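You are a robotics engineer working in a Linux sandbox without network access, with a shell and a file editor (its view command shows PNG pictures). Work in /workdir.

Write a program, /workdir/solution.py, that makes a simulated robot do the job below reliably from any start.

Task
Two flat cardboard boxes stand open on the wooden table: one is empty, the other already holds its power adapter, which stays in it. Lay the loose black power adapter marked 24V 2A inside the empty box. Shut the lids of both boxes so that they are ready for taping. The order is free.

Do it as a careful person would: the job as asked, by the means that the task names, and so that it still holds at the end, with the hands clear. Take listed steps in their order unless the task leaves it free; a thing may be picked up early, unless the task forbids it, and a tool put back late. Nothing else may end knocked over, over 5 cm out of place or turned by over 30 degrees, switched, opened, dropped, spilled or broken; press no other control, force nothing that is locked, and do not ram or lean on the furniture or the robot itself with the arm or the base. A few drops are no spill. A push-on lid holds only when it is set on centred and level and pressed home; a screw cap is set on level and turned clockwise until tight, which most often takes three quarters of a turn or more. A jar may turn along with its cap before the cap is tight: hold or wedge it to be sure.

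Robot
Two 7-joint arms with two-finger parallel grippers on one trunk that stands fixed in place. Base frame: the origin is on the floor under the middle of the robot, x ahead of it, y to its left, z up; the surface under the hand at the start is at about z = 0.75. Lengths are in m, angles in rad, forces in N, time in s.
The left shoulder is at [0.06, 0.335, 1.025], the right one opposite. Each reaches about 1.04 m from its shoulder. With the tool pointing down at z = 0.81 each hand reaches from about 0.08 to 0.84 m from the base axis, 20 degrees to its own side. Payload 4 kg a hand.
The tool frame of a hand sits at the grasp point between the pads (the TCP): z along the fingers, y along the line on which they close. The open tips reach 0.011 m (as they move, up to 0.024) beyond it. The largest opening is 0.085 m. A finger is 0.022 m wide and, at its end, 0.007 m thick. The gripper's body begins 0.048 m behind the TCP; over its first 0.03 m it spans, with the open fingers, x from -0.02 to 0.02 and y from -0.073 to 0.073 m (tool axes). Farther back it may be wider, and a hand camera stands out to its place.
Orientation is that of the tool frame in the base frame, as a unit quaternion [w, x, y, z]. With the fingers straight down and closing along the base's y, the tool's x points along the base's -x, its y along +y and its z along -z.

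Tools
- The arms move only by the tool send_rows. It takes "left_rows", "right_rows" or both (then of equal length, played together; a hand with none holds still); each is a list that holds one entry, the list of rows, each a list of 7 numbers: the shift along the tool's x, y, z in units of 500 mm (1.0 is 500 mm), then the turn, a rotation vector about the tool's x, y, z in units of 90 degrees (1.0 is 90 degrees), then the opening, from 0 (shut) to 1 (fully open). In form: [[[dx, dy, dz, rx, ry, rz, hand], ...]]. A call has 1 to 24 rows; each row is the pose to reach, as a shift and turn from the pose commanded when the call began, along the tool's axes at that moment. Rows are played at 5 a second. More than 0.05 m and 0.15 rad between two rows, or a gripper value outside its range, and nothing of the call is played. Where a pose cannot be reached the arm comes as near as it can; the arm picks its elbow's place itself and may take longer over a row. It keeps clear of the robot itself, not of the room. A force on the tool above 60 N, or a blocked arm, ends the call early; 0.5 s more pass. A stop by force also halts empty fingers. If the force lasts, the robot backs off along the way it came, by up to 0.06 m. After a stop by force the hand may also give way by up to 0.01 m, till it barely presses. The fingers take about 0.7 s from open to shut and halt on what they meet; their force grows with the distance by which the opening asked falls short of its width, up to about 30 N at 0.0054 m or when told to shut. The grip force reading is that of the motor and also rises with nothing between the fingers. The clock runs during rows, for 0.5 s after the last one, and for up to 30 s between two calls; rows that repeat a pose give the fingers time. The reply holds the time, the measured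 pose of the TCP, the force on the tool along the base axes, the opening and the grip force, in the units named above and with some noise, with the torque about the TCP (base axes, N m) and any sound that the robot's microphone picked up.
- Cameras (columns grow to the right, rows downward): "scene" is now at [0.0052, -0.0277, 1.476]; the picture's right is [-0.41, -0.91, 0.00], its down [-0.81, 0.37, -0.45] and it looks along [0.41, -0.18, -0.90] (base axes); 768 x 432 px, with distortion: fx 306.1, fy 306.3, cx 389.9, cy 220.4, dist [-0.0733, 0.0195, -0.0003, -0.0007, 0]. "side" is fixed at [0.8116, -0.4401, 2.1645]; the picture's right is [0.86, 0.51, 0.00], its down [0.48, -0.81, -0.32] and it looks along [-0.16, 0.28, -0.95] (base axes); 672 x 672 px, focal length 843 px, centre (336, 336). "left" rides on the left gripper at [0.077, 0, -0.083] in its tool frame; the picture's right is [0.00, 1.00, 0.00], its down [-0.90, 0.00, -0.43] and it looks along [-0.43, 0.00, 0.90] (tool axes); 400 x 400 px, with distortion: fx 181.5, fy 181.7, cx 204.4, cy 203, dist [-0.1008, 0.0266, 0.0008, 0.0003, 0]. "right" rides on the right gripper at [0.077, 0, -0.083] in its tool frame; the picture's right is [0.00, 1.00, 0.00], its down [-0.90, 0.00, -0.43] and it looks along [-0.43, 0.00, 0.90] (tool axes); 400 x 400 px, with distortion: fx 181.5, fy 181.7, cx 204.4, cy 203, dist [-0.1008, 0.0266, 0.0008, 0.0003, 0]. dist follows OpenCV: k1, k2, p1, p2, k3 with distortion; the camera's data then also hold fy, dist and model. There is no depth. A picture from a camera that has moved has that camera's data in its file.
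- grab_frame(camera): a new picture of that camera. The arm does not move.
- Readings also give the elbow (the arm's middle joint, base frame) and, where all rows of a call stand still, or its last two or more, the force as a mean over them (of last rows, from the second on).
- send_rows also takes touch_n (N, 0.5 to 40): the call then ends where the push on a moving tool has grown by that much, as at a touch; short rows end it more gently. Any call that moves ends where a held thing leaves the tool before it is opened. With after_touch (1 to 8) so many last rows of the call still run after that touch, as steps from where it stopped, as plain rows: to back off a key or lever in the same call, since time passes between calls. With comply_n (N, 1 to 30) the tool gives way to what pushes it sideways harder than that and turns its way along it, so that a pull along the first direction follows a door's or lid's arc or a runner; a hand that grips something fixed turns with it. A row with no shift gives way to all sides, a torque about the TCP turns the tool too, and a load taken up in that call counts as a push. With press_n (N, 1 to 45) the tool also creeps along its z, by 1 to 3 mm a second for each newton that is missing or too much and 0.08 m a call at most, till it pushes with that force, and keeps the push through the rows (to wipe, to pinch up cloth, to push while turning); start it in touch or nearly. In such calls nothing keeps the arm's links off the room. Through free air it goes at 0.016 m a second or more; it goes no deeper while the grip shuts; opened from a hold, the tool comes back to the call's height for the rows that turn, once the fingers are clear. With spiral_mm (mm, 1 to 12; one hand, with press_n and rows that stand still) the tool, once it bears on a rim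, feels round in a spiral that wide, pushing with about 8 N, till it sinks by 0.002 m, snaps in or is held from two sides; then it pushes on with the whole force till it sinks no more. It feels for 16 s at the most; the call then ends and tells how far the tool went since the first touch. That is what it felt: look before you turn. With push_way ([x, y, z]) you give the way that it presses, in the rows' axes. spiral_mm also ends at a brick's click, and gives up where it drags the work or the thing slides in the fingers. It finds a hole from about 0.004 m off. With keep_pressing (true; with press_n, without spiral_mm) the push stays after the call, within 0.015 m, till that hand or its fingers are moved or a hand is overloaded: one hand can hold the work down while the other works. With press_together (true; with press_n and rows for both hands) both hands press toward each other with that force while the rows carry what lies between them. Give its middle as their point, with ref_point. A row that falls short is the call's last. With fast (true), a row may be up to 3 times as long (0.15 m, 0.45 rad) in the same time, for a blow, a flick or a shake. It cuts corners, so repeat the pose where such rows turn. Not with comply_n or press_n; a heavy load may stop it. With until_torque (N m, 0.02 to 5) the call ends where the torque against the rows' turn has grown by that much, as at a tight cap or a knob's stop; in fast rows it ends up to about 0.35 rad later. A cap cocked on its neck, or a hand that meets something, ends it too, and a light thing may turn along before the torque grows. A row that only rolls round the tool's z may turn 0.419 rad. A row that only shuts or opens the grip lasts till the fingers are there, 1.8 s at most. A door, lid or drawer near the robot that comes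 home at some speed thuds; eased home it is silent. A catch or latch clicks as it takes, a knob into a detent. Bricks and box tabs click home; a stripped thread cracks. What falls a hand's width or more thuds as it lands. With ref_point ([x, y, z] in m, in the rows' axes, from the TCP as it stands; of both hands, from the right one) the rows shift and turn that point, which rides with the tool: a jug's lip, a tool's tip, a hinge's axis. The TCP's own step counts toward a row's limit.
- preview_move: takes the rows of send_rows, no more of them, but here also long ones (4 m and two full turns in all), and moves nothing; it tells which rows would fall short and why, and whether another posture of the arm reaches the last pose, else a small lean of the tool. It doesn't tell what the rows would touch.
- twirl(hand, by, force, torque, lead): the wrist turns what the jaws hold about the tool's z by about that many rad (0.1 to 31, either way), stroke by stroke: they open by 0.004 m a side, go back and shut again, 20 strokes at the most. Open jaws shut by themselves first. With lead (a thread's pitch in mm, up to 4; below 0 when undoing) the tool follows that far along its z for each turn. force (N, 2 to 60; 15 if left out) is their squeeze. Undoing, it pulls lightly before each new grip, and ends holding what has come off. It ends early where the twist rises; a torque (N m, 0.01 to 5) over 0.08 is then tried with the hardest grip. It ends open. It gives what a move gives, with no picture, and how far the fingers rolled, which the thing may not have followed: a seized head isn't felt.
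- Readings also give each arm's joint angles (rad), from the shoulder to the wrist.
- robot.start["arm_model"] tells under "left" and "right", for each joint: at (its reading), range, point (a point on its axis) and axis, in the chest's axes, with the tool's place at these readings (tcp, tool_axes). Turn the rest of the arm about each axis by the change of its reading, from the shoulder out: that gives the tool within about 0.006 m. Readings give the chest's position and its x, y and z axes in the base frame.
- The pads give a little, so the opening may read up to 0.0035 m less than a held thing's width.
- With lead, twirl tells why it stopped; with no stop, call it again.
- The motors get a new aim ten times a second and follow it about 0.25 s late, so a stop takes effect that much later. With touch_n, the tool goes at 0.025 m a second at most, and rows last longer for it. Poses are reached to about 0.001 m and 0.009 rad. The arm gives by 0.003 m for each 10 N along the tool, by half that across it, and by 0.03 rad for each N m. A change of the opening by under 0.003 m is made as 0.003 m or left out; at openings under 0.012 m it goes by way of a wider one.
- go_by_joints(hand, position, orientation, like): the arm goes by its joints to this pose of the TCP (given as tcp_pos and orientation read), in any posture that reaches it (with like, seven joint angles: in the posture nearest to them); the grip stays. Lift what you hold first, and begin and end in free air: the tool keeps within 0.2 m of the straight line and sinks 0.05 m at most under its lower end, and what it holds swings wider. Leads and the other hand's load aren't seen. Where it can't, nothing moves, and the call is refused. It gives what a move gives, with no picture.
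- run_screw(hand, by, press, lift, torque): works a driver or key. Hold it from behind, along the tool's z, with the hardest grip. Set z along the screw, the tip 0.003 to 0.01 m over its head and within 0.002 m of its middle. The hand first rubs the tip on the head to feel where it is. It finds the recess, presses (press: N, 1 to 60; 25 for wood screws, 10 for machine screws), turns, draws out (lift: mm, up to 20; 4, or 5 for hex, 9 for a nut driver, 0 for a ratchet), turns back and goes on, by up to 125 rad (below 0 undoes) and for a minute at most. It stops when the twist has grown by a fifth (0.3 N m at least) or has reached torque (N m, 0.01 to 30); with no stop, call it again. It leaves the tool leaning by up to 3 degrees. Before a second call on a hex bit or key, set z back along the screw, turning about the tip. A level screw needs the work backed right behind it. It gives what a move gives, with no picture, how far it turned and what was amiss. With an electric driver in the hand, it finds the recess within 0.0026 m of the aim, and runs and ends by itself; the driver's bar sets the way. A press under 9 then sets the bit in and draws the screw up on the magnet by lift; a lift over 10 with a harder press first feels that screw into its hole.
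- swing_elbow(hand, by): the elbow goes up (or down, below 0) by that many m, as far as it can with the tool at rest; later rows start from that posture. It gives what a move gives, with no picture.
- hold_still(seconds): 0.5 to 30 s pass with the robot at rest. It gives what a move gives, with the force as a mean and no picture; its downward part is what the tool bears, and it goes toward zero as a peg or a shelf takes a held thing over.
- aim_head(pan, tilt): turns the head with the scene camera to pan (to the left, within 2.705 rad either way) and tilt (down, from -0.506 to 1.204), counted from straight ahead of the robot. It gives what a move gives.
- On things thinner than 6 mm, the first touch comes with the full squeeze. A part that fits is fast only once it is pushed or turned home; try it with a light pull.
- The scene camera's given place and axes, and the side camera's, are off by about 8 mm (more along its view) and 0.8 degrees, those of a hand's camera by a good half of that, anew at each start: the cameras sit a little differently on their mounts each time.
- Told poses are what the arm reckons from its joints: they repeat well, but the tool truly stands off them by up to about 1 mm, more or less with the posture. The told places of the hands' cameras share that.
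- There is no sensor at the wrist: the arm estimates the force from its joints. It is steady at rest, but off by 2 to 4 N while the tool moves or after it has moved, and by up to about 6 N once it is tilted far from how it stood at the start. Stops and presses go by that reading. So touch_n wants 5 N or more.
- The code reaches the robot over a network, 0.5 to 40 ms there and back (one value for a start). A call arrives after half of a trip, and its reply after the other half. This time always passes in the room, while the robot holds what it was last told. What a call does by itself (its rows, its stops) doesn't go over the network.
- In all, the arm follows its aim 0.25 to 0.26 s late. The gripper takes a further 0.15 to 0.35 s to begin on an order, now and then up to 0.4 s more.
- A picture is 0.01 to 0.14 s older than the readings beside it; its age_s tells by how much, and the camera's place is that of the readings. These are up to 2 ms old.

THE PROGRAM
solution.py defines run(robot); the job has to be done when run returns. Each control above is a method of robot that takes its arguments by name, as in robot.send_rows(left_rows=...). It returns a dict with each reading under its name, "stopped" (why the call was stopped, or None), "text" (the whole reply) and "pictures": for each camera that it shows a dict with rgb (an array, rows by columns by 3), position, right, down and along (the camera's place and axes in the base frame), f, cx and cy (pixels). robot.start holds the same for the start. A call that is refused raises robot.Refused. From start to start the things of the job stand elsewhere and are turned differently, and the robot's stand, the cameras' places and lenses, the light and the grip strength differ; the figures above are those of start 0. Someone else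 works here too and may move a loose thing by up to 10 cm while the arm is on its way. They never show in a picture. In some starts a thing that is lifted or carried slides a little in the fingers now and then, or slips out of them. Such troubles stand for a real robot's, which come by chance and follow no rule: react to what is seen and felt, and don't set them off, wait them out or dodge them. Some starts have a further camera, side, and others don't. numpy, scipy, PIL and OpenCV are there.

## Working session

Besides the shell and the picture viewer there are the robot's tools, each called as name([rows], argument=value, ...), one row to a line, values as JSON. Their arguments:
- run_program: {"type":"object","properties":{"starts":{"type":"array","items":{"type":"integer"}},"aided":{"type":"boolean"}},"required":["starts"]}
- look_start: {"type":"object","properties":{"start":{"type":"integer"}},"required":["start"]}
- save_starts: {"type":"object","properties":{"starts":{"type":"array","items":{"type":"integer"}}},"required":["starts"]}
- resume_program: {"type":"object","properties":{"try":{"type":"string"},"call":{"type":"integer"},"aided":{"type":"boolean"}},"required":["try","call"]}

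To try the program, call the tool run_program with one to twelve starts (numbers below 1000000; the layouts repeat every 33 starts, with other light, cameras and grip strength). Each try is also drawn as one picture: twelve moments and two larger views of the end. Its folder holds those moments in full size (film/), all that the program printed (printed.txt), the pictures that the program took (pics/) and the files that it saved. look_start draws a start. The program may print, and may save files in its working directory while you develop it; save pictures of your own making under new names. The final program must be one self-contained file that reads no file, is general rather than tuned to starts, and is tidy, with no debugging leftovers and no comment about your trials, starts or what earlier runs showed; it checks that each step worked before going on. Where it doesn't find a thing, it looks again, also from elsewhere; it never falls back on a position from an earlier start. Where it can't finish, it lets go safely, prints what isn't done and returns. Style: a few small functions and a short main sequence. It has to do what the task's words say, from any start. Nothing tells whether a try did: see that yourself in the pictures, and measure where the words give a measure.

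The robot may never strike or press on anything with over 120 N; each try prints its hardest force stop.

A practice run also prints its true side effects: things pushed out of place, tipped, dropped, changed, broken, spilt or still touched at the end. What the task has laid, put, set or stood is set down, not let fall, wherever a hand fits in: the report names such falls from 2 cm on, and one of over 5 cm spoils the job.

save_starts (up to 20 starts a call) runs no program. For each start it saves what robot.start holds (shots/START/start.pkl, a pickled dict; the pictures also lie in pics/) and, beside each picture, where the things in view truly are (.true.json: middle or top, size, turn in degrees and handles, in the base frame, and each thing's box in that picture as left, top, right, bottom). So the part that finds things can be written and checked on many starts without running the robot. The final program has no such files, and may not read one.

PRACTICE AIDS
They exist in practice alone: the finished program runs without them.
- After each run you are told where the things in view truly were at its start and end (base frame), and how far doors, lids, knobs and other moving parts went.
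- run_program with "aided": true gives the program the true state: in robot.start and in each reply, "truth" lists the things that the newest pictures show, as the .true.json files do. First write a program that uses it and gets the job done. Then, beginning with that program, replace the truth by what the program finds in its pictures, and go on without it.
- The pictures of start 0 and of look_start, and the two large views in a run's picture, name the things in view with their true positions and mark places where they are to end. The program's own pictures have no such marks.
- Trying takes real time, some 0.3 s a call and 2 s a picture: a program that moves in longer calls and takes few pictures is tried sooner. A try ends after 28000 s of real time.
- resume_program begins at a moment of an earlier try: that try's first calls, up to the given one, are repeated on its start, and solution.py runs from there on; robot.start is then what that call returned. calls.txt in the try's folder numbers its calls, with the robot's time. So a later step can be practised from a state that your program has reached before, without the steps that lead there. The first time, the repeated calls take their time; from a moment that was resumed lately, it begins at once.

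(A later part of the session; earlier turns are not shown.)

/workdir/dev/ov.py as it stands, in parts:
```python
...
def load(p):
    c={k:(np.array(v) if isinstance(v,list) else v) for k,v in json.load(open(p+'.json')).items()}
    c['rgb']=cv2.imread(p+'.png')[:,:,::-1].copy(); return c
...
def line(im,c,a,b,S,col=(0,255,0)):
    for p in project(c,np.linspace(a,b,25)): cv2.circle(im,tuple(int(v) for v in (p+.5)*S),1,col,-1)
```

View /tmp/a.png

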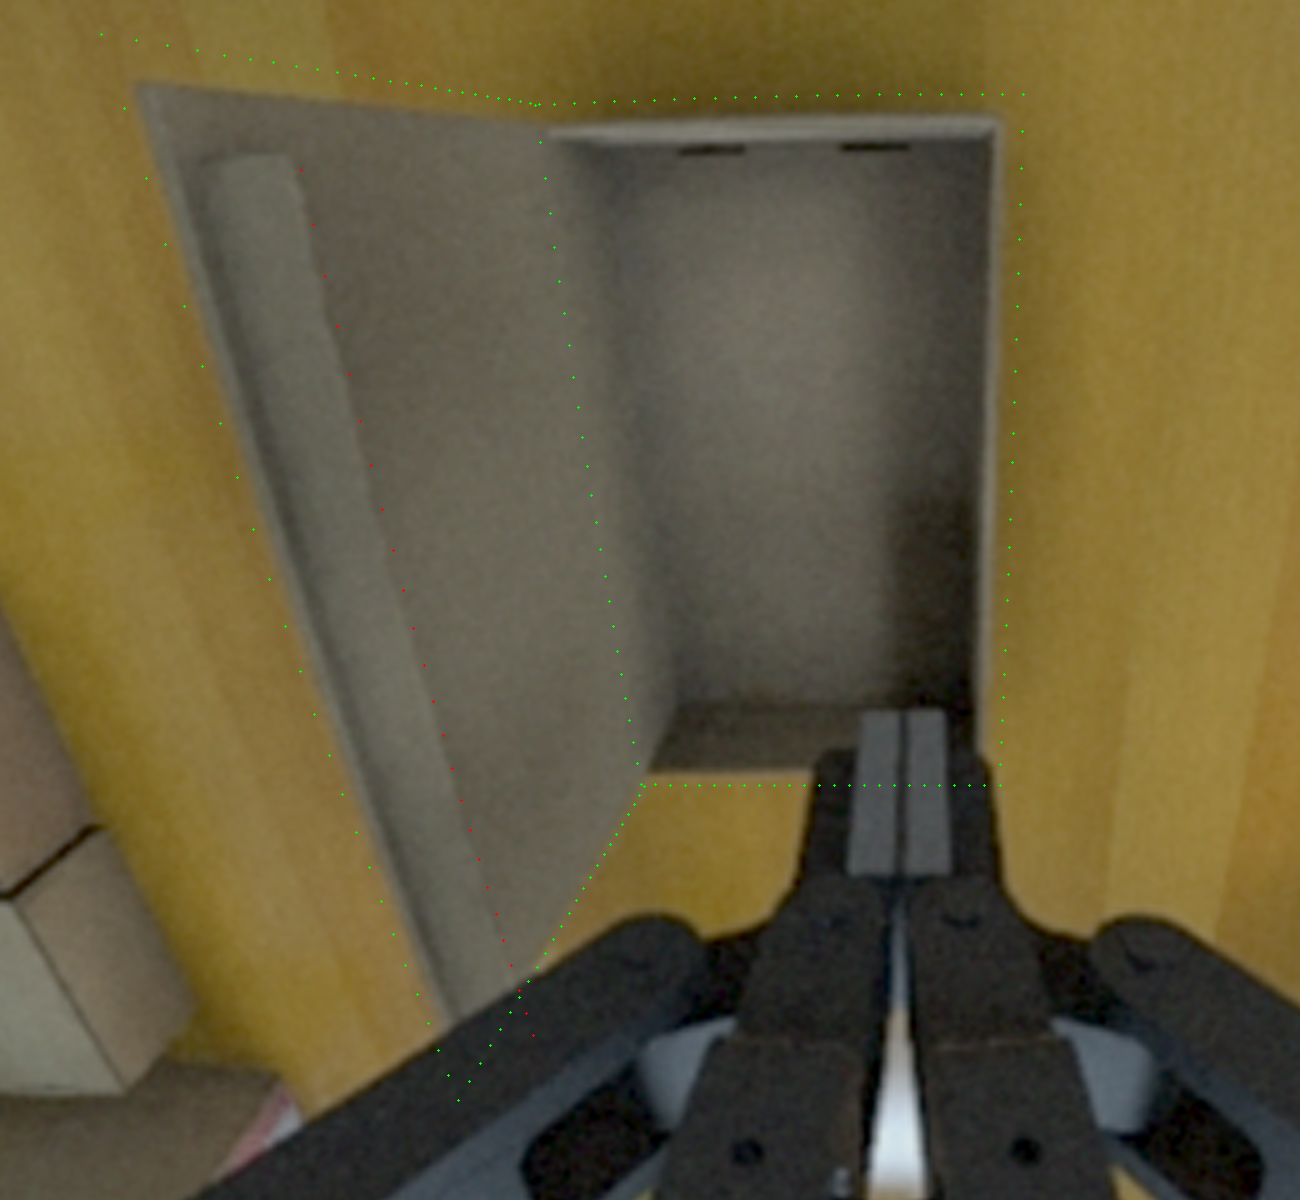

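View /tmp/b.png

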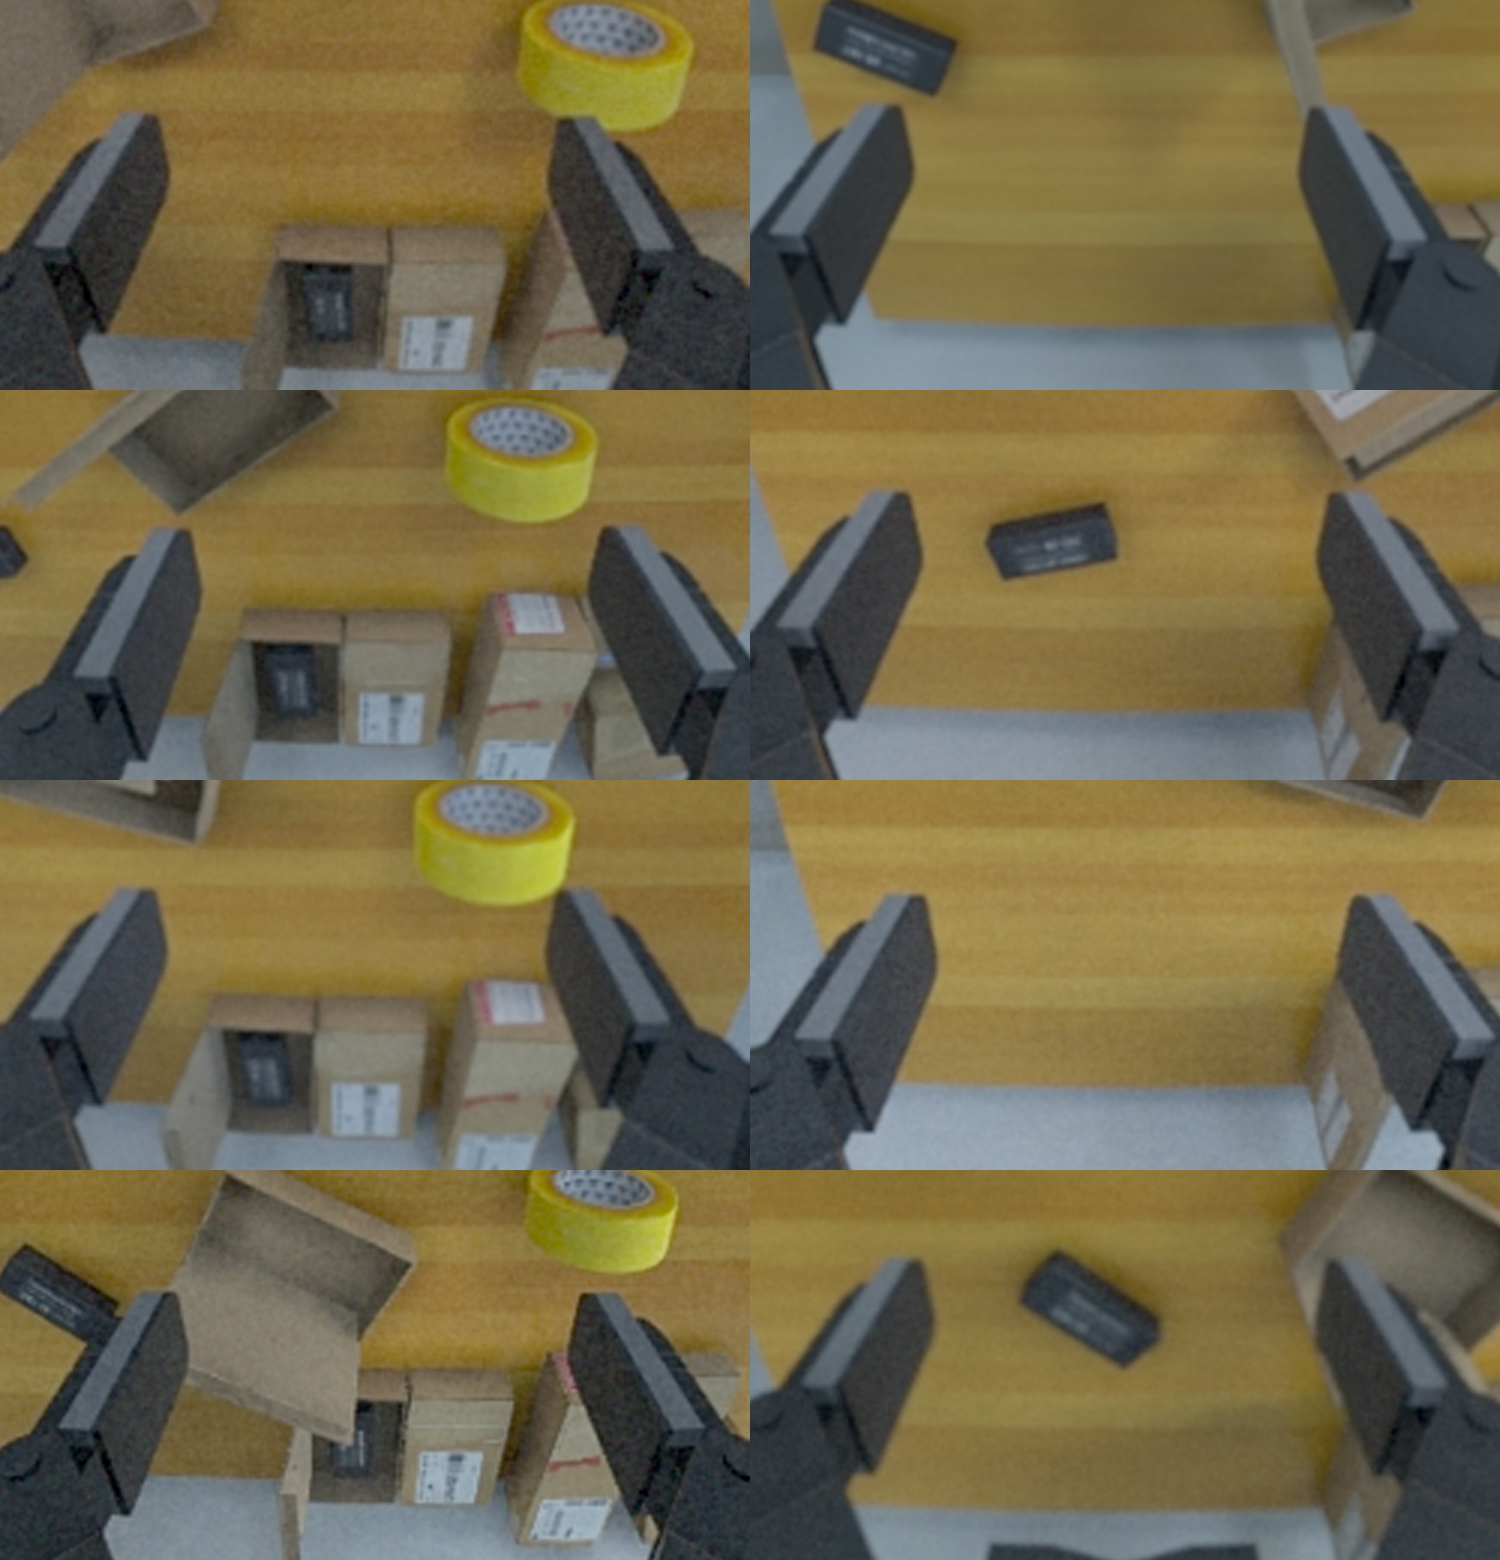

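```bash
cd /workdir; cat > dev/clear.py <<'E'
import numpy as np
from scipy.spatial.transform import Rotation as Rot
# gripper hull points in tool frame at 52 mm (+extra opening); z relative to the tips
def grip(ex=0):
    prof=[(0,.033,.011),(.006,.039,.008),(.035,.040,.008),(.042,.052,.012),(.051,.0585,.012),(.075,.065,.012),(.097,.068,.012),(.105,.06,.012),(.11,.042,.03),(.16,.045,.03),(.25,.047,.03)]
    P=[]
    for (h0,y0,x0),(h1,y1,x1) in zip(prof,prof[1:]):
        for t in np.linspace(0,1,8):
            h=h0+(h1-h0)*t;y=y0+(y1-y0)*t+ex*np.clip((.097-h)/.046,0,1);x=x0+(x1-x0)*t
            for sx in(-1,1):
                for sy in(-1,1): P.append((sx*x,sy*y,-h))
    for y in np.linspace(-.046,.046,7):
        for x in (.06,.095):
            for h in (.10,.115,.13): P.append((x,y,-h))
    return np.array(P)
def seg(P,a,b):
    a,b=np.array(a),np.array(b);t=np.clip((P-a)@(b-a)/((b-a)@(b-a)),0,1);return np.linalg.norm(P-a-t[:,None]*(b-a),axis=1)
def clearance(lift,off,roll,pitch,tip,ex=0,load=True):
    # box frame: x=u (to hinge), y=v, z above table
    R0=np.array([[0,1,0],[1,0,0],[0,0,-1.]]).T
    Rp=Rot.from_rotvec([np.radians(pitch),0,0]).as_matrix()@R0
    G=grip(ex)@Rp.T+[0,0,tip]
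    A=np.array([(sx*.026,sy*.059,z) for sx in(-1,1) for sy in(-1,1) for z in np.linspace(0,.031,6)])
    P=np.vstack([G,A]) if load else G
    P=P@Rot.from_rotvec([0,-np.radians(roll),0]).as_matrix().T+[-off,0,.003+lift]
    P=P[abs(P[:,1])<.1]; u,z=P[:,0],P[:,2]
    lid=np.where(z<.047,.052,.054+(z-.048)*.0875); lid=np.where(abs(z-.155)<.008,.046,lid); lid=np.where(z>.165,1,lid)
    fr=np.where(z<.047,u+.052,seg(P[:,[0,2]],(-.052,.047),(-.055,.047)))
    return round((lid-u).min()*1e3),round(fr.min()*1e3)
path=[(.17,.012,8),(.11,.012,8),(.075,.012,10),(.045,.010,12),(.025,.007,10),(.0015,.006,4)]
for pitch,tip in((-15,.013),(0,.011),(15,.013),(30,.017)):
    print('pitch',pitch)
    a=np.array(path)[::-1]
    print([ (round(l*1e3),clearance(l,np.interp(l,a[:,0],a[:,1]),np.interp(l,a[:,0],a[:,2]),pitch,tip)) for l in (.15,.12,.10,.08,.07,.06,.05,.04,.03,.02,.01,.0015)])
for roll in (0,3,6,9): print(roll,[clearance(.026*np.sin(np.radians(roll)),o,roll,0,.013,.003) for o in (0,.003,.006,.009,.012)])
E
python3 dev/clear.py
```

```text
pitch -15
[(150, (32, 103)), (120, (22, 74)), (100, (13, 54)), (80, (9, 35)), (70, (9, 26)), (60, (9, 19)), (50, (10, 12)), (40, (9, 4)), (30, (6, 2)), (20, (10, 2)), (10, (9, 2)), (2, (5, 1))]
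pitch 0
[(150, (32, 103)), (120, (22, 74)), (100, (16, 54)), (80, (10, 35)), (70, (10, 26)), (60, (10, 19)), (50, (10, 12)), (40, (9, 5)), (30, (6, 2)), (20, (14, 2)), (10, (10, 2)), (2, (5, 2))]
pitch 15
[(150, (32, 103)), (120, (22, 74)), (100, (13, 54)), (80, (9, 35)), (70, (9, 26)), (60, (9, 19)), (50, (10, 12)), (40, (9, 4)), (30, (6, 2)), (20, (10, 2)), (10, (9, 2)), (2, (5, 1))]
pitch 30
[(150, (32, 103)), (120, (22, 74)), (100, (11, 54)), (80, (8, 35)), (70, (7, 26)), (60, (8, 19)), (50, (8, 13)), (40, (8, 5)), (30, (6, 2)), (20, (13, 2)), (10, (8, 2)), (2, (4, -4))]
0 [(-9, 8), (-6, 6), (-3, 3), (0, 0), (3, -3)]
3 [(-4, 6), (-1, 4), (2, 1), (5, -2), (8, -5)]
6 [(2, 4), (5, 2), (8, -1), (11, -4), (14, -7)]
9 [(6, 1), (9, 0), (12, -3), (15, -6), (18, -9)]
```

```bash
cd /workdir; cat > dev/motion.py <<'E'
import itertools

import cv2
import numpy as np
from scipy.spatial.transform import Rotation

UP = np.array([0.0, 0.0, 1.0])
TABLE = 0.75
ADAPTER = np.array([0.118, 0.052, 0.031])
BOX = np.array([0.110, 0.188, 0.047])
SHOULDER = {"left": np.array([0.06, 0.335, 1.025]), "right": np.array([0.06, -0.335, 1.025])}
ARM_REACH = 0.72      # shoulder to wrist
HAND_LENGTH = 0.31    # wrist to TCP
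FULL_GAP = 0.085
TIP = 0.024           # shut fingertips beyond the TCP
TRAVEL_Z = TABLE + 0.225
# Way into the box past lid and tuck flap: height over its floor, shift to the front, roll away from the lid.
ENTRY = [(0.17, 0.010, 6), (0.11, 0.010, 8), (0.075, 0.010, 11), (0.045, 0.007, 13), (0.025, 0.002, 10), (0.003, 0.002, 6)]


def flat(angle):
    return np.array([np.cos(angle), np.sin(angle), 0.0])


def turn(vector):
    return Rotation.from_rotvec(vector).as_matrix()


def wrap(angle):
    return (angle + np.pi) % (2 * np.pi) - np.pi


def swing(a, b):
    """Rotation vector of the shortest turn from direction a to direction b."""
    axis = np.cross(a, b)
    sine = np.linalg.norm(axis)
    return axis * np.arctan2(sine, a @ b) / max(sine, 1e-9)


def downward(heading):
    """Tool axes with the fingers down and the camera on the side of this heading."""
    return np.column_stack([flat(heading), flat(heading - np.pi / 2), -UP])


class Arm:
    def __init__(self, robot, side):
        self.robot, self.side, self.shoulder = robot, side, SHOULDER[side]
        self.reply = robot.start
        self.opening = min(1.0, self.read("finger_gap") / FULL_GAP)

    def read(self, name):
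        return self.reply[f"{self.side}_{name}"]

    def pose(self):
        return np.array(self.read("tcp_pos")), Rotation.from_quat(self.read("orientation"), scalar_first=True).as_matrix()

    def bearing(self, point):
        return np.arctan2(*(point - self.shoulder)[1::-1])

    def lean(self, point, axes, ahead=0.0):
        """Least turn about a point `ahead` of the TCP that brings the wrist within reach."""
        ray, length = point - self.shoulder, HAND_LENGTH + ahead
        far = np.linalg.norm(ray)
        allowed = np.arccos(np.clip((far ** 2 + length ** 2 - ARM_REACH ** 2) / (2 * far * length), -1, 1))
        whole = swing(axes[:, 2], ray)
        return whole * max(0.0, 1 - allowed / np.linalg.norm(whole))

    def reachable(self, point, axes, ahead=0.0):
        axes = turn(self.lean(point, axes, ahead)) @ axes
        return point - ahead * axes[:, 2], axes

    def tilt_and_spin(self, point, axes):
        """The tool's tilt from plumb, and its spin, which is 0 in the middle of the last joint's range."""
        tilt = swing(-UP, axes[:, 2])
        x = turn(-tilt) @ axes[:, 0]
        return tilt, wrap(np.arctan2(x[1], x[0]) - self.bearing(point))

    def move(self, poses, step=0.04, **options):
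        """Go through the poses, `step` metres a row. Returns why it was stopped, or None."""
        way = [self.pose()]
        for point, axes in poses:
            start, start_axes = way[-1]
            twist = Rotation.from_matrix(axes @ start_axes.T).as_rotvec()
            count = int(max(np.linalg.norm(point - start) / step, np.linalg.norm(twist) / 0.13)) + 1
            way += [(start + (point - start) * k, turn(twist * k) @ start_axes) for k in np.arange(1, count + 1) / count]
        for first in range(1, len(way), 24):
            start, start_axes = self.pose()
            rows = [np.r_[(point - start) @ start_axes / 0.5,
                          Rotation.from_matrix(start_axes.T @ axes).as_rotvec() / (np.pi / 2), self.opening].tolist()
                    for point, axes in way[first:first + 24]]
            self.reply = self.robot.send_rows(**{f"{self.side}_rows": [rows]}, **options)
            LOG(self, way[first:first + 24][-1])
            if self.reply["stopped"]:
                break
        return self.reply["stopped"]

    def travel(self, goal, axes):
        """Rise over everything on the table, cross to the goal without overwinding the wrist, and sink to it."""
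        start, start_axes = self.pose()
        tilt0, spin0 = self.tilt_and_spin(start, start_axes)
        tilt1, spin1 = self.tilt_and_spin(goal, axes)
        joint = self.read("joint angles")[6] * (1 if self.side == "right" else -1)
        spin0 = joint + wrap(spin0 - joint)
        a, b = (np.r_[p[:2], max(p[2], TRAVEL_Z)] for p in (start, goal))
        count = int(max(np.linalg.norm(b - a) / 0.035, (abs(spin1 - spin0) + 1) / 0.5)) + 1
        way = []
        for k in np.linspace(0, 1, count + 1):
            point = a + k * (b - a)
            way.append(self.reachable(point, turn(tilt0 + k * (tilt1 - tilt0)) @ downward(self.bearing(point) + spin0 + k * (spin1 - spin0))))
        return self.move(way + [(goal, axes)])

    def grip(self, gap):
        self.opening = min(1.0, gap / FULL_GAP)
        self.move([self.pose()] * 5)

    def park(self):
        point = self.shoulder * [1, 1.15, 1] + [0.28, 0, 0.12]
        self.travel(point, downward(self.bearing(point)))


def grasp_pose(spot, heading, pitch):
    """Tool pose that holds an adapter whose underside's middle is at `spot`, pitched about the jaws' line."""
    axes = downward(heading) @ turn([0, pitch, 0])
    return spot + UP * (0.011 + 0.012 * abs(pitch)) - 0.021 * axes[:, 2] + flat(heading) * 0.008 * np.tan(pitch), axes


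def entry_poses(box, heading, pitch):
    out, poses = flat(box[2]), []
    hold, axes = grasp_pose(np.zeros(3), heading, pitch)
    for lift, shift, roll in ENTRY:
        rolled = turn(np.radians(roll) * np.cross(out, UP))
        poses.append((np.r_[box[:2], TABLE + 0.003 + lift] - shift * out + rolled @ hold, rolled @ axes))
    return poses


def strain(arm, poses):
    """How far, in radians, the poses overtax the arm's reach and its wrist."""
    return max(np.linalg.norm(arm.lean(*pose)) + max(0.0, abs(arm.tilt_and_spin(*pose)[1]) - 2.6) for pose in poses)


PITCHES = np.radians([0, 10, -10, 20, 30])


def plan_pick(arm, adapter, pitch):
    return min((strain(arm, [grasp_pose(np.r_[adapter[:2], TABLE], adapter[2] + flip, pitch)])
                + 0.001 * abs(wrap(adapter[2] + flip - arm.bearing(np.r_[adapter[:2], 0]))), adapter[2] + flip) for flip in (0, np.pi))


def plan_place(arm, box, pitch):
    return min((strain(arm, entry_poses(box, box[2] + side, pitch)[3:])
                + 0.001 * abs(wrap(box[2] + side - arm.bearing(np.r_[box[:2], 0]))), side) for side in (np.pi / 2, -np.pi / 2))
E
cat > dev/lay.py <<'E'
import json,glob,numpy as np
def layout(s):
    T={}
    for f in glob.glob(f'/workdir/shots/{s}/pics/*.true.json'):
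        for t in json.load(open(f))['things']: T[t['name']+('_top' if 'top' in t else '')]=t
    a=T['twenty-four volt two amp power adapter'];b=T['twenty-four volt two amp adapter box_top'];g=T['gashed adapter box lid']
    return np.r_[a['centre'][:2],np.radians(a['yaw'])],np.r_[b['top'][:2],np.radians(b['yaw'])],np.r_[np.array(g['pivot'][:2])+[.0023,.0555],np.radians(-92.3)]
E
cat > /tmp/t.py <<'E'
import sys,pickle; sys.path.insert(0,'dev')
from motion import *; from lay import *
class R: start=pickle.load(open('shots/0/start.pkl','rb'))
arms=[Arm(R,s) for s in('left','right')]
for s in range(20):
    a,b,g=layout(s)
    print(s,a.round(2),b.round(2))
    for arm in arms: print('    ',arm.side[0],[(int(np.degrees(plan_pick(arm,a,p)[0])),int(np.degrees(plan_place(arm,b,p)[0]))) for p in PITCHES])
E
python3 /tmp/t.py
```

```text
0 [ 0.58 -0.39  1.13] [ 0.46 -0.02 -1.22]
     l [(34, 0), (29, 0), (29, 0), (24, 0), (21, 0)]
     r [(0, 0), (0, 0), (0, 0), (0, 0), (0, 0)]
1 [ 0.6  -0.33  0.94] [0.64 0.   0.99]
     l [(25, 0), (23, 0), (23, 3), (21, 0), (20, 0)]
     r [(0, 0), (0, 0), (0, 0), (0, 0), (0, 0)]
2 [ 0.71 -0.21 -1.33] [ 0.52  0.1  -2.5 ]
     l [(24, 0), (16, 0), (16, 0), (8, 0), (1, 0)]
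     r [(0, 1), (0, 0), (0, 0), (0, 0), (0, 0)]
3 [ 0.68 -0.13  0.73] [0.62 0.16 0.12]
     l [(11, 0), (9, 0), (9, 0), (8, 0), (8, 0)]
     r [(0, 0), (0, 0), (0, 0), (0, 0), (0, 0)]
4 [ 0.67 -0.24 -1.5 ] [ 0.46  0.08 -0.09]
     l [(22, 0), (15, 0), (15, 0), (8, 0), (1, 0)]
     r [(0, 0), (0, 0), (0, 0), (0, 0), (0, 0)]
5 [ 0.46 -0.2  -2.64] [ 0.49 -0.01  2.86]
     l [(0, 0), (0, 0), (0, 0), (0, 0), (0, 0)]
     r [(0, 0), (0, 0), (0, 0), (0, 0), (0, 0)]
6 [ 0.47 -0.2   2.25] [ 0.62 -0.    2.76]
     l [(0, 5), (0, 4), (2, 4), (0, 3), (0, 2)]
     r [(0, 0), (0, 0), (0, 0), (0, 0), (0, 0)]
7 [ 0.68 -0.12  0.86] [ 0.62  0.15 -0.51]
     l [(9, 0), (8, 0), (8, 0), (9, 0), (9, 0)]
     r [(0, 1), (0, 0), (0, 10), (0, 0), (0, 0)]
8 [ 0.61 -0.27  2.71] [ 0.69 -0.01  3.04]
     l [(19, 16), (9, 12), (18, 12), (0, 9), (0, 6)]
     r [(0, 13), (0, 8), (0, 8), (0, 3), (0, 0)]
9 [ 0.62 -0.26 -1.99] [ 0.5   0.12 -2.88]
     l [(18, 0), (15, 0), (15, 0), (11, 0), (9, 0)]
     r [(0, 0), (0, 0), (0, 0), (0, 0), (0, 0)]
10 [ 0.66 -0.21  2.51] [0.66 0.02 1.43]
     l [(17, 0), (6, 0), (27, 9), (0, 0), (0, 0)]
     r [(0, 0), (0, 0), (0, 0), (0, 0), (0, 0)]
11 [ 0.64 -0.34  0.24] [0.59 0.19 1.83]
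     l [(34, 0), (30, 0), (30, 0), (26, 0), (23, 0)]
     r [(0, 2), (0, 0), (0, 1), (0, 0), (0, 0)]
12 [ 0.59 -0.32  2.43] [ 0.47  0.   -0.02]
     l [(23, 0), (12, 0), (33, 0), (2, 0), (0, 0)]
     r [(0, 0), (0, 0), (0, 0), (0, 0), (0, 0)]
13 [ 0.6  -0.2  -1.05] [0.55 0.01 1.22]
     l [(8, 0), (0, 0), (15, 0), (0, 0), (0, 0)]
     r [(0, 0), (0, 0), (0, 0), (0, 0), (0, 0)]
14 [0.76 0.   2.25] [0.56 0.25 1.68]
     l [(9, 0), (0, 0), (6, 0), (0, 0), (0, 0)]
     r [(10, 3), (8, 0), (8, 0), (7, 0), (6, 0)]
15 [ 0.48 -0.3   0.05] [0.65 0.12 1.68]
     l [(8, 0), (3, 0), (3, 1), (0, 0), (0, 0)]
     r [(0, 2), (0, 0), (0, 0), (0, 0), (0, 0)]
16 [ 0.58 -0.07  1.36] [ 0.74  0.05 -1.69]
     l [(0, 1), (0, 0), (0, 11), (0, 0), (0, 0)]
     r [(0, 22), (0, 14), (0, 14), (0, 6), (0, 0)]
17 [ 0.72 -0.26  0.49] [0.64 0.11 1.8 ]
     l [(32, 0), (29, 0), (29, 0), (26, 0), (24, 0)]
     r [(0, 0), (0, 0), (0, 6), (0, 0), (0, 0)]
18 [ 0.84 -0.16  3.12] [ 0.57  0.07 -1.01]
     l [(41, 0), (32, 0), (32, 0), (23, 0), (15, 0)]
     r [(14, 0), (4, 0), (22, 1), (0, 0), (0, 0)]
19 [ 0.63 -0.17 -2.84] [ 0.63  0.15 -2.15]
     l [(8, 0), (2, 0), (2, 0), (0, 0), (0, 0)]
     r [(0, 22), (0, 19), (0, 19), (0, 17), (0, 14)]
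```

```bash
cd /workdir; cat > dev/aided.py <<'E'
import pickle
N='twenty-four volt two amp '
SHOTS=[]; TR={}
def note(rep):
    for t in rep.get('truth',[]): TR[t['name']+('_top' if 'top' in t else '')]=t
def LOG(arm,goal):
    note(arm.reply); p,R=arm.pose()
    e=np.linalg.norm(p-goal[0])*1e3; r=np.degrees(np.linalg.norm(Rotation.from_matrix(R.T@goal[1]).as_rotvec()))
    a=TR[N+'power adapter'];b=TR[N+'adapter box_top']
    print(f"  t{arm.reply['clock']} {arm.side[0]} {p.round(3)} err {e:.0f}mm {r:.0f}d elb {arm.read('elbow')[2]:.2f} q7 {arm.read('joint angles')[6]:.1f} F{arm.read('contact_force')} gap {arm.read('finger_gap')} | ad {a['centre']} {a['yaw']} {a['tilt']} box {b['top']} {b['yaw']} lids {TR[N+'adapter box lid']['now']} {TR['gashed adapter box lid']['now']}",arm.reply.get('heard',''),(arm.reply['stopped'] or '')[:150])
def snap(robot,cam,tag,arm=None):
    g=robot.grab_frame(camera=cam); note(g)
    SHOTS.append(dict(tag=tag,cam=cam,pic=g['pictures'][cam],truth=dict(TR),pose=arm.pose() if arm else None,gap=arm.read('finger_gap') if arm else None))
    pickle.dump(SHOTS,open('shots.pkl','wb'))
def t_ad(): a=TR[N+'power adapter']; return np.r_[a['centre'][:2],np.radians(a['yaw'])]
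def t_box(n):
    l=TR[n+'adapter box lid']; u=np.cross(l['axis'],UP)
    return np.r_[np.array(l['pivot'][:2])-0.0555*u[:2],np.arctan2(u[1],u[0])]
def look_from(arm,point,heading,back=0.03):
    p,R=arm.reachable(point-back*flat(heading),downward(heading),0.22); arm.travel(p,R)
def shut(arm,box):
    out=flat(box[2]); along=np.cross(UP,out)
    hinge=np.r_[box[:2],TABLE+0.048]+0.055*out
    axes=downward(arm.bearing(hinge))
    if np.linalg.norm(arm.lean(hinge,axes))>0.4: hinge=hinge-0.03*along*(along@axes[:,0])
    def at(deg,clear=0.012):
        a=np.radians(deg)
        return arm.reachable(hinge+0.095*(UP*np.sin(a)-out*np.cos(a))+clear*(UP*np.cos(a)+out*np.sin(a)),axes,0.012)
    arm.opening=0
    first=at(90,0.07); print('lean',np.degrees(np.arccos(-first[1][2,2])))
    arm.travel(*first)
    snap(arm.robot,arm.side,'behind',arm)
    arm.move([at(90,0.025)]+[at(d) for d in range(90,9,-10)],step=0.012)
    arm.move([at(0,0.004)],step=0.003,touch_n=12)
    p,R=arm.pose(); print('tip',p+TIP*R[:,2], 'low',(p+TIP*R[:,2])[2]-0.011*abs(R[2,0])-0.007*abs(R[2,1]))
    arm.move([at(0,0.06)])
    arm.opening=1
def run(robot):
    note(robot.start)
    arms=[Arm(robot,s) for s in SHOULDER]
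    for a in arms: a.park(); snap(robot,a.side,'park',a)
    robot.aim_head(pan=0,tilt=0.85); snap(robot,'scene','survey')
    ad,box=t_ad(),t_box(N)
    cost,i,pitch=min((plan_pick(a,ad,p)[0]+plan_place(a,box,p)[0]+0.05*abs(p),i,p) for i,a in enumerate(arms) for p in PITCHES)
    arm=arms[i]; print('plan',cost,arm.side,np.degrees(pitch))
    side=plan_place(arm,box,pitch)[1]
    c=np.r_[box[:2],TABLE+0.05]
    look_from(arm,c,arm.bearing(c)); snap(robot,arm.side,'box',arm)
    for k in range(3):
        ad=t_ad(); h=plan_pick(arm,ad,pitch)[1]
        p,R=grasp_pose(np.r_[ad[:2],TABLE],h,pitch)
        arm.travel(*arm.reachable(p+UP*0.09,R)); snap(robot,arm.side,'hover',arm)
        if np.linalg.norm(t_ad()[:2]-ad[:2])<0.004: break
        print('MOVED')
    arm.move([arm.reachable(p+UP*0.035,R),arm.reachable(p,R)],step=0.015); snap(robot,arm.side,'down',arm)
    arm.grip(0)
    arm.move([arm.reachable(p+UP*0.05,R)],step=0.02)
    look_from(arm,c,box[2]+side,0.12); snap(robot,arm.side,'loaded',arm)
    box=t_box(N)
    way=[arm.reachable(*q) for q in entry_poses(box,box[2]+side,pitch)]
    arm.travel(*way[0]); arm.move(way[1:3],step=0.02); snap(robot,arm.side,'entry',arm)
    arm.move(way[3:5],step=0.005,touch_n=7)
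    arm.move(way[5:],step=0.005,touch_n=7); snap(robot,arm.side,'in',arm)
    arm.grip(0.058)
    arm.move(way[-2:-4:-1],step=0.008); arm.move(way[-4::-1],step=0.015)
    arm.opening=1
    look_from(arm,c,arm.bearing(c)); snap(robot,arm.side,'filled',arm)
    for n in (N,'gashed '):
        box=t_box(n); c=np.r_[box[:2],TABLE+0.05]
        best=min(arms,key=lambda a:np.linalg.norm(c-a.shoulder)-0.05*(a is arm))
        if best is not arm: arm.park()
        arm=best
        look_from(arm,c,arm.bearing(c)); snap(robot,arm.side,'open '+n[0],arm)
        shut(arm,t_box(n))
        look_from(arm,c,arm.bearing(c)); snap(robot,arm.side,'shut '+n[0],arm)
    arm.park(); snap(robot,'scene','end')
E
cat dev/motion.py dev/aided.py > solution.py
```

```text
(no output)
```

run_program(starts=[18,8,12], aided=true)

```text
start 18: the program ran to its end; ended at 92 s after 50 calls; force stops 0; side effects: none; picture: runs/005_start18/film.png
truly, at the start (base frame, m): twenty-four volt two amp power adapter middle [0.838, -0.163, 0.765], turned 179.0 degrees; twenty-four volt two amp adapter box top [0.566, 0.073, 0.753], turned -58.0 degrees; twenty-four volt two amp adapter box lid middle [0.598, 0.022, 0.857], turned to 95.0 degrees (shut 0.0, open 170.0); gashed adapter box lid middle [0.933, 0.035, 0.857], turned to 95.0 degrees (shut 0.0, open 170.0); packing tape roll middle [0.6, 0.311, 0.81], turned -89.0 degrees; twenty-four volt two amp adapter box middle [0.566, 0.073, 0.774], turned -58.0 degrees
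truly, at the end (base frame, m): twenty-four volt two amp power adapter middle [0.565, 0.077, 0.768], turned -148.0 degrees; twenty-four volt two amp adapter box top [0.566, 0.073, 0.753], turned -58.0 degrees; twenty-four volt two amp adapter box lid middle [0.564, 0.076, 0.798], turned to -0.0 degrees (shut 0.0, open 170.0); gashed adapter box lid middle [0.936, 0.099, 0.798], turned to -0.0 degrees (shut 0.0, open 170.0); free end of the full spare tape roll middle [0.424, 0.739, 0.984], turned to 0.0 degrees (shut -10.0, open 178.0); packing tape roll middle [0.6, 0.311, 0.81], turned -89.0 degrees
truly, parts that move: twenty-four volt two amp adapter box lid turns from 0 (shut) to 170 (open) degrees: 95 at the start, -0 to 95 on the way, -0 at the end; gashed adapter box lid turns from 0 (shut) to 170 (open) degrees: 95 at the start, -0 to 95 on the way, -0 at the end; free end of the full spare tape roll turns from -10 (shut) to 178 (open) degrees: 0 at the start, 0 to 0 on the way, 0 at the end; flat adapter box lid turns from 0 (shut) to 170 (open) degrees: -0 at the start, -0 to -0 on the way, -0 at the end; long box lid turns from 0 (shut) to 170 (open) degrees: -0 at the start, -0 to -0 on the way, -0 at the end; small flat box lid turns from 0 (shut) to 170 (open) degrees: -0 at the start, -0 to -0 on the way, -0 at the end; small carton back long flap turns from 0 (shut) to 170 (open) degrees: 0 at the start, 0 to 0 on the way, 0 at the end; small carton front long flap turns from 0 (shut) to 170 (open) degrees: -0 at the start, -0 to -0 on the way, -0 at the end
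t61.7 l [ 0.632 -0.034  0.906] err 2mm 0d elb 1.21 q7 -0.3 F[1.1, 0.8, 1.8] gap 0.0 | ad [0.565, 0.077, 0.768] -148.0 0 box [0.566, 0.073, 0.753] -58.0 lids 95.0 95.0  
  t66.7 l [0.548 0.106 0.837] err 2mm 0d elb 1.29 q7 -0.4 F[0.8, -0.3, 0.4] gap 0.0 | ad [0.565, 0.077, 0.768] -148.0 0 box [0.566, 0.073, 0.753] -58.0 lids 7.3 95.0  
  t68.9 l [0.546 0.107 0.824] err 10mm 0d elb 1.28 q7 -0.5 F[-0.2, 0.6, 3.0] gap 0.0 | ad [0.565, 0.077, 0.768] -148.0 0 box [0.566, 0.073, 0.753] -58.0 lids -0.0 95.0 click stopped in row 8 (left hand): the force on the tool changed by as much as was asked; the commanded pose now lies on the row's line, as far along as th
tip [0.54641243 0.10674636 0.79960005] low 0.7995808305623262
  t69.9 l [0.546 0.107 0.87 ] err 0mm 0d elb 1.30 q7 -0.4 F[0.9, 0.5, 0.6] gap 0.0 | ad [0.565, 0.077, 0.768] -148.0 0 box [0.566, 0.073, 0.753] -58.0 lids -0.0 95.0  
  t71.8 l [0.54  0.088 1.02 ] err 1mm 0d elb 1.34 q7 -0.4 F[0.9, 0.0, 0.5] gap 0.0852 | ad [0.565, 0.077, 0.768] -148.0 0 box [0.566, 0.073, 0.753] -58.0 lids -0.0 95.0  
  t74.6 l [0.824 0.127 1.002] err 2mm 0d elb 1.23 q7 -0.2 F[0.1, 0.0, -1.4] gap 0.0852 | ad [0.565, 0.077, 0.768] -148.0 0 box [0.566, 0.073, 0.753] -58.0 lids -0.0 95.0  
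lean 39.82317140676787
  t77.8 l [ 0.895 -0.027  0.904] err 2mm 0d elb 1.15 q7 -0.3 F[1.2, -1.6, -0.9] gap 0.0 | ad [0.565, 0.077, 0.768] -148.0 0 box [0.566, 0.073, 0.753] -58.0 lids -0.0 95.0  
  t82.8 l [0.902 0.133 0.836] err 1mm 0d elb 1.13 q7 -0.1 F[0.4, -2.1, -1.0] gap 0.0 | ad [0.565, 0.077, 0.768] -148.0 0 box [0.566, 0.073, 0.753] -58.0 lids -0.0 0.1 click 
  t85.0 l [0.902 0.135 0.826] err 13mm 0d elb 1.12 q7 -0.1 F[-0.3, 0.0, 2.2] gap 0.0 | ad [0.565, 0.077, 0.768] -148.0 0 box [0.566, 0.073, 0.753] -58.0 lids -0.0 -0.0  stopped in row 8 (left hand): the force on the tool changed by as much as was asked; the commanded pose now lies on the row's line, as far along as th
tip [0.91374786 0.13255198 0.80486494] low 0.7992748263156527
  t85.9 l [0.902 0.137 0.868] err 1mm 1d elb 1.14 q7 -0.1 F[0.1, -0.4, -2.1] gap 0.0 | ad [0.565, 0.077, 0.768] -148.0 0 box [0.566, 0.073, 0.753] -58.0 lids -0.0 -0.0  
  t87.8 l [0.823 0.126 1.003] err 1mm 1d elb 1.23 q7 -0.1 F[0.7, 0.5, 0.9] gap 0.0852 | ad [0.565, 0.077, 0.768] -148.0 0 box [0.566, 0.073, 0.753] -58.0 lids -0.0 -0.0  
  t92.2 l [0.339 0.382 1.147] err 4mm 0d elb 1.44 q7 0.1 F[-0.3, -0.5, 2.0] gap 0.0852 | ad [0.565, 0.077, 0.768] -148.0 0 box [0.566, 0.073, 0.753] -58.0 lids -0.0 -0.0

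start 8: the program ran to its end; ended at 92 s after 50 calls; force stops 0; side effects: none; picture: runs/005_start8/film.png
truly, at the start (base frame, m): twenty-four volt two amp power adapter middle [0.611, -0.274, 0.765], turned 155.0 degrees; twenty-four volt two amp adapter box top [0.694, -0.007, 0.753], turned 174.0 degrees; twenty-four volt two amp adapter box lid middle [0.634, -0.001, 0.857], turned to 95.0 degrees (shut 0.0, open 170.0); gashed adapter box lid middle [0.883, 0.185, 0.857], turned to 95.0 degrees (shut 0.0, open 170.0); twenty-four volt two amp adapter box middle [0.694, -0.007, 0.774], turned 174.0 degrees; packing tape roll middle [0.549, 0.461, 0.81], turned -89.0 degrees
truly, at the end (base frame, m): twenty-four volt two amp power adapter middle [0.611, -0.271, 0.765], turned 152.0 degrees; twenty-four volt two amp adapter box top [0.699, -0.007, 0.753], turned 174.0 degrees; twenty-four volt two amp adapter box lid middle [0.703, -0.007, 0.798], turned to -0.0 degrees (shut 0.0, open 170.0); gashed adapter box lid middle [0.886, 0.249, 0.798], turned to -0.0 degrees (shut 0.0, open 170.0); packing tape roll middle [0.549, 0.461, 0.81], turned -89.0 degrees
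truly, parts that move: twenty-four volt two amp adapter box lid turns from 0 (shut) to 170 (open) degrees: 95 at the start, -0 to 95 on the way, -0 at the end; gashed adapter box lid turns from 0 (shut) to 170 (open) degrees: 95 at the start, -0 to 95 on the way, -0 at the end; flat adapter box lid turns from 0 (shut) to 170 (open) degrees: -0 at the start, -0 to -0 on the way, -0 at the end; long box lid turns from 0 (shut) to 170 (open) degrees: -0 at the start, -0 to -0 on the way, -0 at the end; small carton back long flap turns from 0 (shut) to 170 (open) degrees: 0 at the start, 0 to 0 on the way, 0 at the end; small flat box lid turns from 0 (shut) to 170 (open) degrees: -0 at the start, -0 to -0 on the way, -0 at the end; small carton front long flap turns from 0 (shut) to 170 (open) degrees: -0 at the start, -0 to -0 on the way, -0 at the end
 -0.2 F[-2.2, -0.2, -0.2] gap 0.0 | ad [0.611, -0.271, 0.765] 152.0 0 box [0.694, -0.007, 0.753] 174.0 lids 95.0 95.0  
  t62.1 r [ 0.73  -0.01   0.838] err 1mm 0d elb 1.16 q7 0.0 F[-3.1, 0.0, -1.2] gap 0.0 | ad [0.611, -0.271, 0.765] 152.0 0 box [0.698, -0.007, 0.753] 174.0 lids 8.4 95.0  
  t64.5 r [ 0.734 -0.011  0.824] err 10mm 0d elb 1.16 q7 0.0 F[-6.1, -0.5, 10.2] gap 0.0 | ad [0.611, -0.271, 0.765] 152.0 0 box [0.7, -0.007, 0.753] 174.0 lids -0.0 95.0 click 
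tip [ 0.73639686 -0.00986041  0.80025218] low 0.7989793092063797
  t65.4 r [ 0.731 -0.014  0.859] err 11mm 0d elb 1.18 q7 0.0 F[-2.0, 0.0, -2.0] gap 0.0 | ad [0.611, -0.271, 0.765] 152.0 0 box [0.699, -0.007, 0.753] 174.0 lids -0.0 95.0  
  t67.5 r [ 0.656 -0.027  1.02 ] err 0mm 0d elb 1.27 q7 -0.1 F[-0.4, -1.9, -1.8] gap 0.0851 | ad [0.611, -0.271, 0.765] 152.0 0 box [0.699, -0.007, 0.753] 174.0 lids -0.0 95.0  
  t71.5 r [ 0.34  -0.385  1.146] err 1mm 0d elb 1.45 q7 0.0 F[-2.9, -0.8, -1.6] gap 0.0851 | ad [0.611, -0.271, 0.765] 152.0 0 box [0.699, -0.007, 0.753] 174.0 lids -0.0 95.0  
  t75.6 l [0.798 0.255 1.012] err 1mm 0d elb 1.25 q7 -0.0 F[-0.9, -1.0, 0.2] gap 0.0851 | ad [0.611, -0.271, 0.765] 152.0 0 box [0.699, -0.007, 0.753] 174.0 lids -0.0 95.0  
lean 26.723402751831046
  t77.8 l [0.875 0.122 0.905] err 2mm 0d elb 1.19 q7 -0.1 F[-0.7, 0.1, 0.4] gap 0.0 | ad [0.611, -0.271, 0.765] 152.0 0 box [0.699, -0.007, 0.753] 174.0 lids -0.0 95.0  
  t82.8 l [0.881 0.283 0.836] err 2mm 0d elb 1.16 q7 0.1 F[1.2, 0.3, -0.4] gap 0.0 | ad [0.611, -0.271, 0.765] 152.0 0 box [0.699, -0.007, 0.753] 174.0 lids -0.0 0.1 click 
  t85.2 l [0.883 0.284 0.825] err 12mm 0d elb 1.14 q7 0.1 F[0.1, 1.1, 2.3] gap 0.0 | ad [0.611, -0.271, 0.765] 152.0 0 box [0.699, -0.007, 0.753] 174.0 lids -0.0 -0.0  stopped in row 8 (left hand): the force on the tool changed by as much as was asked; the commanded pose now lies on the row's line, as far along as th
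tip [0.89140535 0.28327266 0.80292407] low 0.7988041074705033
  t86.1 l [0.882 0.286 0.868] err 1mm 1d elb 1.16 q7 0.1 F[-0.2, -0.2, 0.6] gap 0.0 | ad [0.611, -0.271, 0.765] 152.0 0 box [0.699, -0.007, 0.753] 174.0 lids -0.0 -0.0  
  t88.2 l [0.798 0.255 1.012] err 0mm 0d elb 1.26 q7 -0.0 F[0.9, 0.2, 0.2] gap 0.0851 | ad [0.611, -0.271, 0.765] 152.0 0 box [0.699, -0.007, 0.753] 174.0 lids -0.0 -0.0  
  t92.2 l [0.34  0.384 1.146] err 2mm 0d elb 1.45 q7 0.0 F[-0.5, 1.0, 0.2] gap 0.0851 | ad [0.611, -0.271, 0.765] 152.0 0 box [0.699, -0.007, 0.753] 174.0 lids -0.0 -0.0

start 12: the program ran to its end; ended at 94 s after 51 calls; force stops 0; side effects: none; picture: runs/005_start12/film.png
truly, at the start (base frame, m): twenty-four volt two amp power adapter middle [0.59, -0.318, 0.765], turned 139.0 degrees; twenty-four volt two amp adapter box top [0.471, 0.005, 0.753], turned -1.0 degrees; twenty-four volt two amp adapter box lid middle [0.531, 0.004, 0.857], turned to 95.0 degrees (shut 0.0, open 170.0); gashed adapter box lid middle [0.883, 0.035, 0.857], turned to 95.0 degrees (shut 0.0, open 170.0); packing tape roll middle [0.55, 0.311, 0.81], turned -89.0 degrees; twenty-four volt two amp adapter box middle [0.471, 0.005, 0.774], turned -1.0 degrees
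truly, at the end (base frame, m): twenty-four volt two amp power adapter middle [0.468, 0.005, 0.768], turned -90.0 degrees; twenty-four volt two amp adapter box top [0.471, 0.005, 0.753], turned -1.0 degrees; twenty-four volt two amp adapter box lid middle [0.467, 0.005, 0.798], turned to -0.0 degrees (shut 0.0, open 170.0); gashed adapter box lid middle [0.886, 0.099, 0.798], turned to -0.0 degrees (shut 0.0, open 170.0); free end of the full spare tape roll middle [0.374, 0.739, 0.984], turned to 0.0 degrees (shut -10.0, open 178.0); packing tape roll middle [0.55, 0.311, 0.81], turned -89.0 degrees; full spare tape roll middle [0.36, 0.8, 0.984], turned -90.0 degrees
truly, parts that move: twenty-four volt two amp adapter box lid turns from 0 (shut) to 170 (open) degrees: 95 at the start, -0 to 95 on the way, -0 at the end; gashed adapter box lid turns from 0 (shut) to 170 (open) degrees: 95 at the start, -0 to 95 on the way, -0 at the end; free end of the full spare tape roll turns from -10 (shut) to 178 (open) degrees: 0 at the start, 0 to 0 on the way, 0 at the end; flat adapter box lid turns from 0 (shut) to 170 (open) degrees: -0 at the start, -0 to -0 on the way, -0 at the end; long box lid turns from 0 (shut) to 170 (open) degrees: -0 at the start, -0 to -0 on the way, -0 at the end; small carton back long flap turns from 0 (shut) to 170 (open) degrees: 0 at the start, 0 to 0 on the way, 0 at the end; small flat box lid turns from 0 (shut) to 170 (open) degrees: -0 at the start, -0 to -0 on the way, -0 at the end; small carton front long flap turns from 0 (shut) to 170 (open) degrees: -0 at the start, -0 to -0 on the way, -0 at the end
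] -1.0 lids 95.0 95.0  
  t63.0 r [0.434 0.005 0.837] err 1mm 0d elb 1.34 q7 -0.4 F[0.0, 0.3, -0.1] gap 0.0 | ad [0.467, 0.005, 0.768] -90.0 0 box [0.471, 0.005, 0.753] -1.0 lids 7.1 95.0  
  t65.3 r [0.432 0.006 0.824] err 10mm 0d elb 1.34 q7 -0.4 F[-0.2, 0.9, 1.7] gap 0.0 | ad [0.468, 0.005, 0.768] -90.0 0 box [0.471, 0.005, 0.753] -1.0 lids -0.0 95.0 click stopped in row 8 (right hand): the force on the tool changed by as much as was asked; the commanded pose now lies on the row's line, as far along as t
tip [0.43234563 0.00561487 0.80000005] low 0.7999747986510771
  t66.2 r [0.431 0.005 0.87 ] err 0mm 0d elb 1.36 q7 -0.3 F[2.5, -0.6, 0.8] gap 0.0 | ad [0.468, 0.005, 0.768] -90.0 0 box [0.471, 0.005, 0.753] -1.0 lids -0.0 95.0  
  t68.1 r [ 0.449 -0.015  1.02 ] err 1mm 0d elb 1.39 q7 -0.2 F[1.0, 0.1, 0.7] gap 0.0851 | ad [0.468, 0.005, 0.768] -90.0 0 box [0.471, 0.005, 0.753] -1.0 lids -0.0 95.0  
  t71.4 r [ 0.341 -0.385  1.146] err 1mm 0d elb 1.45 q7 0.0 F[1.3, 1.6, 1.9] gap 0.0851 | ad [0.468, 0.005, 0.768] -90.0 0 box [0.471, 0.005, 0.753] -1.0 lids -0.0 95.0  
  t75.7 l [0.79  0.12  1.008] err 2mm 0d elb 1.25 q7 -0.0 F[-0.4, 1.3, 0.0] gap 0.0851 | ad [0.468, 0.005, 0.768] -90.0 0 box [0.471, 0.005, 0.753] -1.0 lids -0.0 95.0  
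lean 31.021834757871716
  t78.6 l [ 0.846 -0.026  0.903] err 1mm 0d elb 1.18 q7 -0.1 F[1.5, 1.7, -0.4] gap 0.0 | ad [0.468, 0.005, 0.768] -90.0 0 box [0.471, 0.005, 0.753] -1.0 lids -0.0 95.0  
  t84.3 l [0.854 0.133 0.838] err 1mm 0d elb 1.16 q7 0.1 F[0.1, 2.7, 0.8] gap 0.0 | ad [0.468, 0.005, 0.768] -90.0 0 box [0.471, 0.005, 0.753] -1.0 lids -0.0 6.5  
  t86.9 l [0.854 0.135 0.826] err 12mm 0d elb 1.15 q7 0.1 F[-0.4, 2.0, 1.8] gap 0.0 | ad [0.468, 0.005, 0.768] -90.0 0 box [0.471, 0.005, 0.753] -1.0 lids -0.0 -0.0 click stopped in row 9 (left hand): the force on the tool changed by as much as was asked; the commanded pose now lies on the row's line, as far along as th
tip [0.86186466 0.13302364 0.80311148] low 0.7991882916391705
  t88.0 l [0.854 0.137 0.868] err 1mm 0d elb 1.17 q7 0.1 F[0.0, 1.6, 1.1] gap 0.0 | ad [0.468, 0.005, 0.768] -90.0 0 box [0.471, 0.005, 0.753] -1.0 lids -0.0 -0.0  
  t89.9 l [0.791 0.122 1.01 ] err 1mm 0d elb 1.25 q7 -0.0 F[0.4, 2.8, 0.5] gap 0.0848 | ad [0.468, 0.005, 0.768] -90.0 0 box [0.471, 0.005, 0.753] -1.0 lids -0.0 -0.0  
  t94.0 l [0.339 0.383 1.146] err 2mm 0d elb 1.44 q7 0.0 F[0.5, 0.3, -0.7] gap 0.0851 | ad [0.468, 0.005, 0.768] -90.0 0 box [0.471, 0.005, 0.753] -1.0 lids -0.0 -0.0
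```

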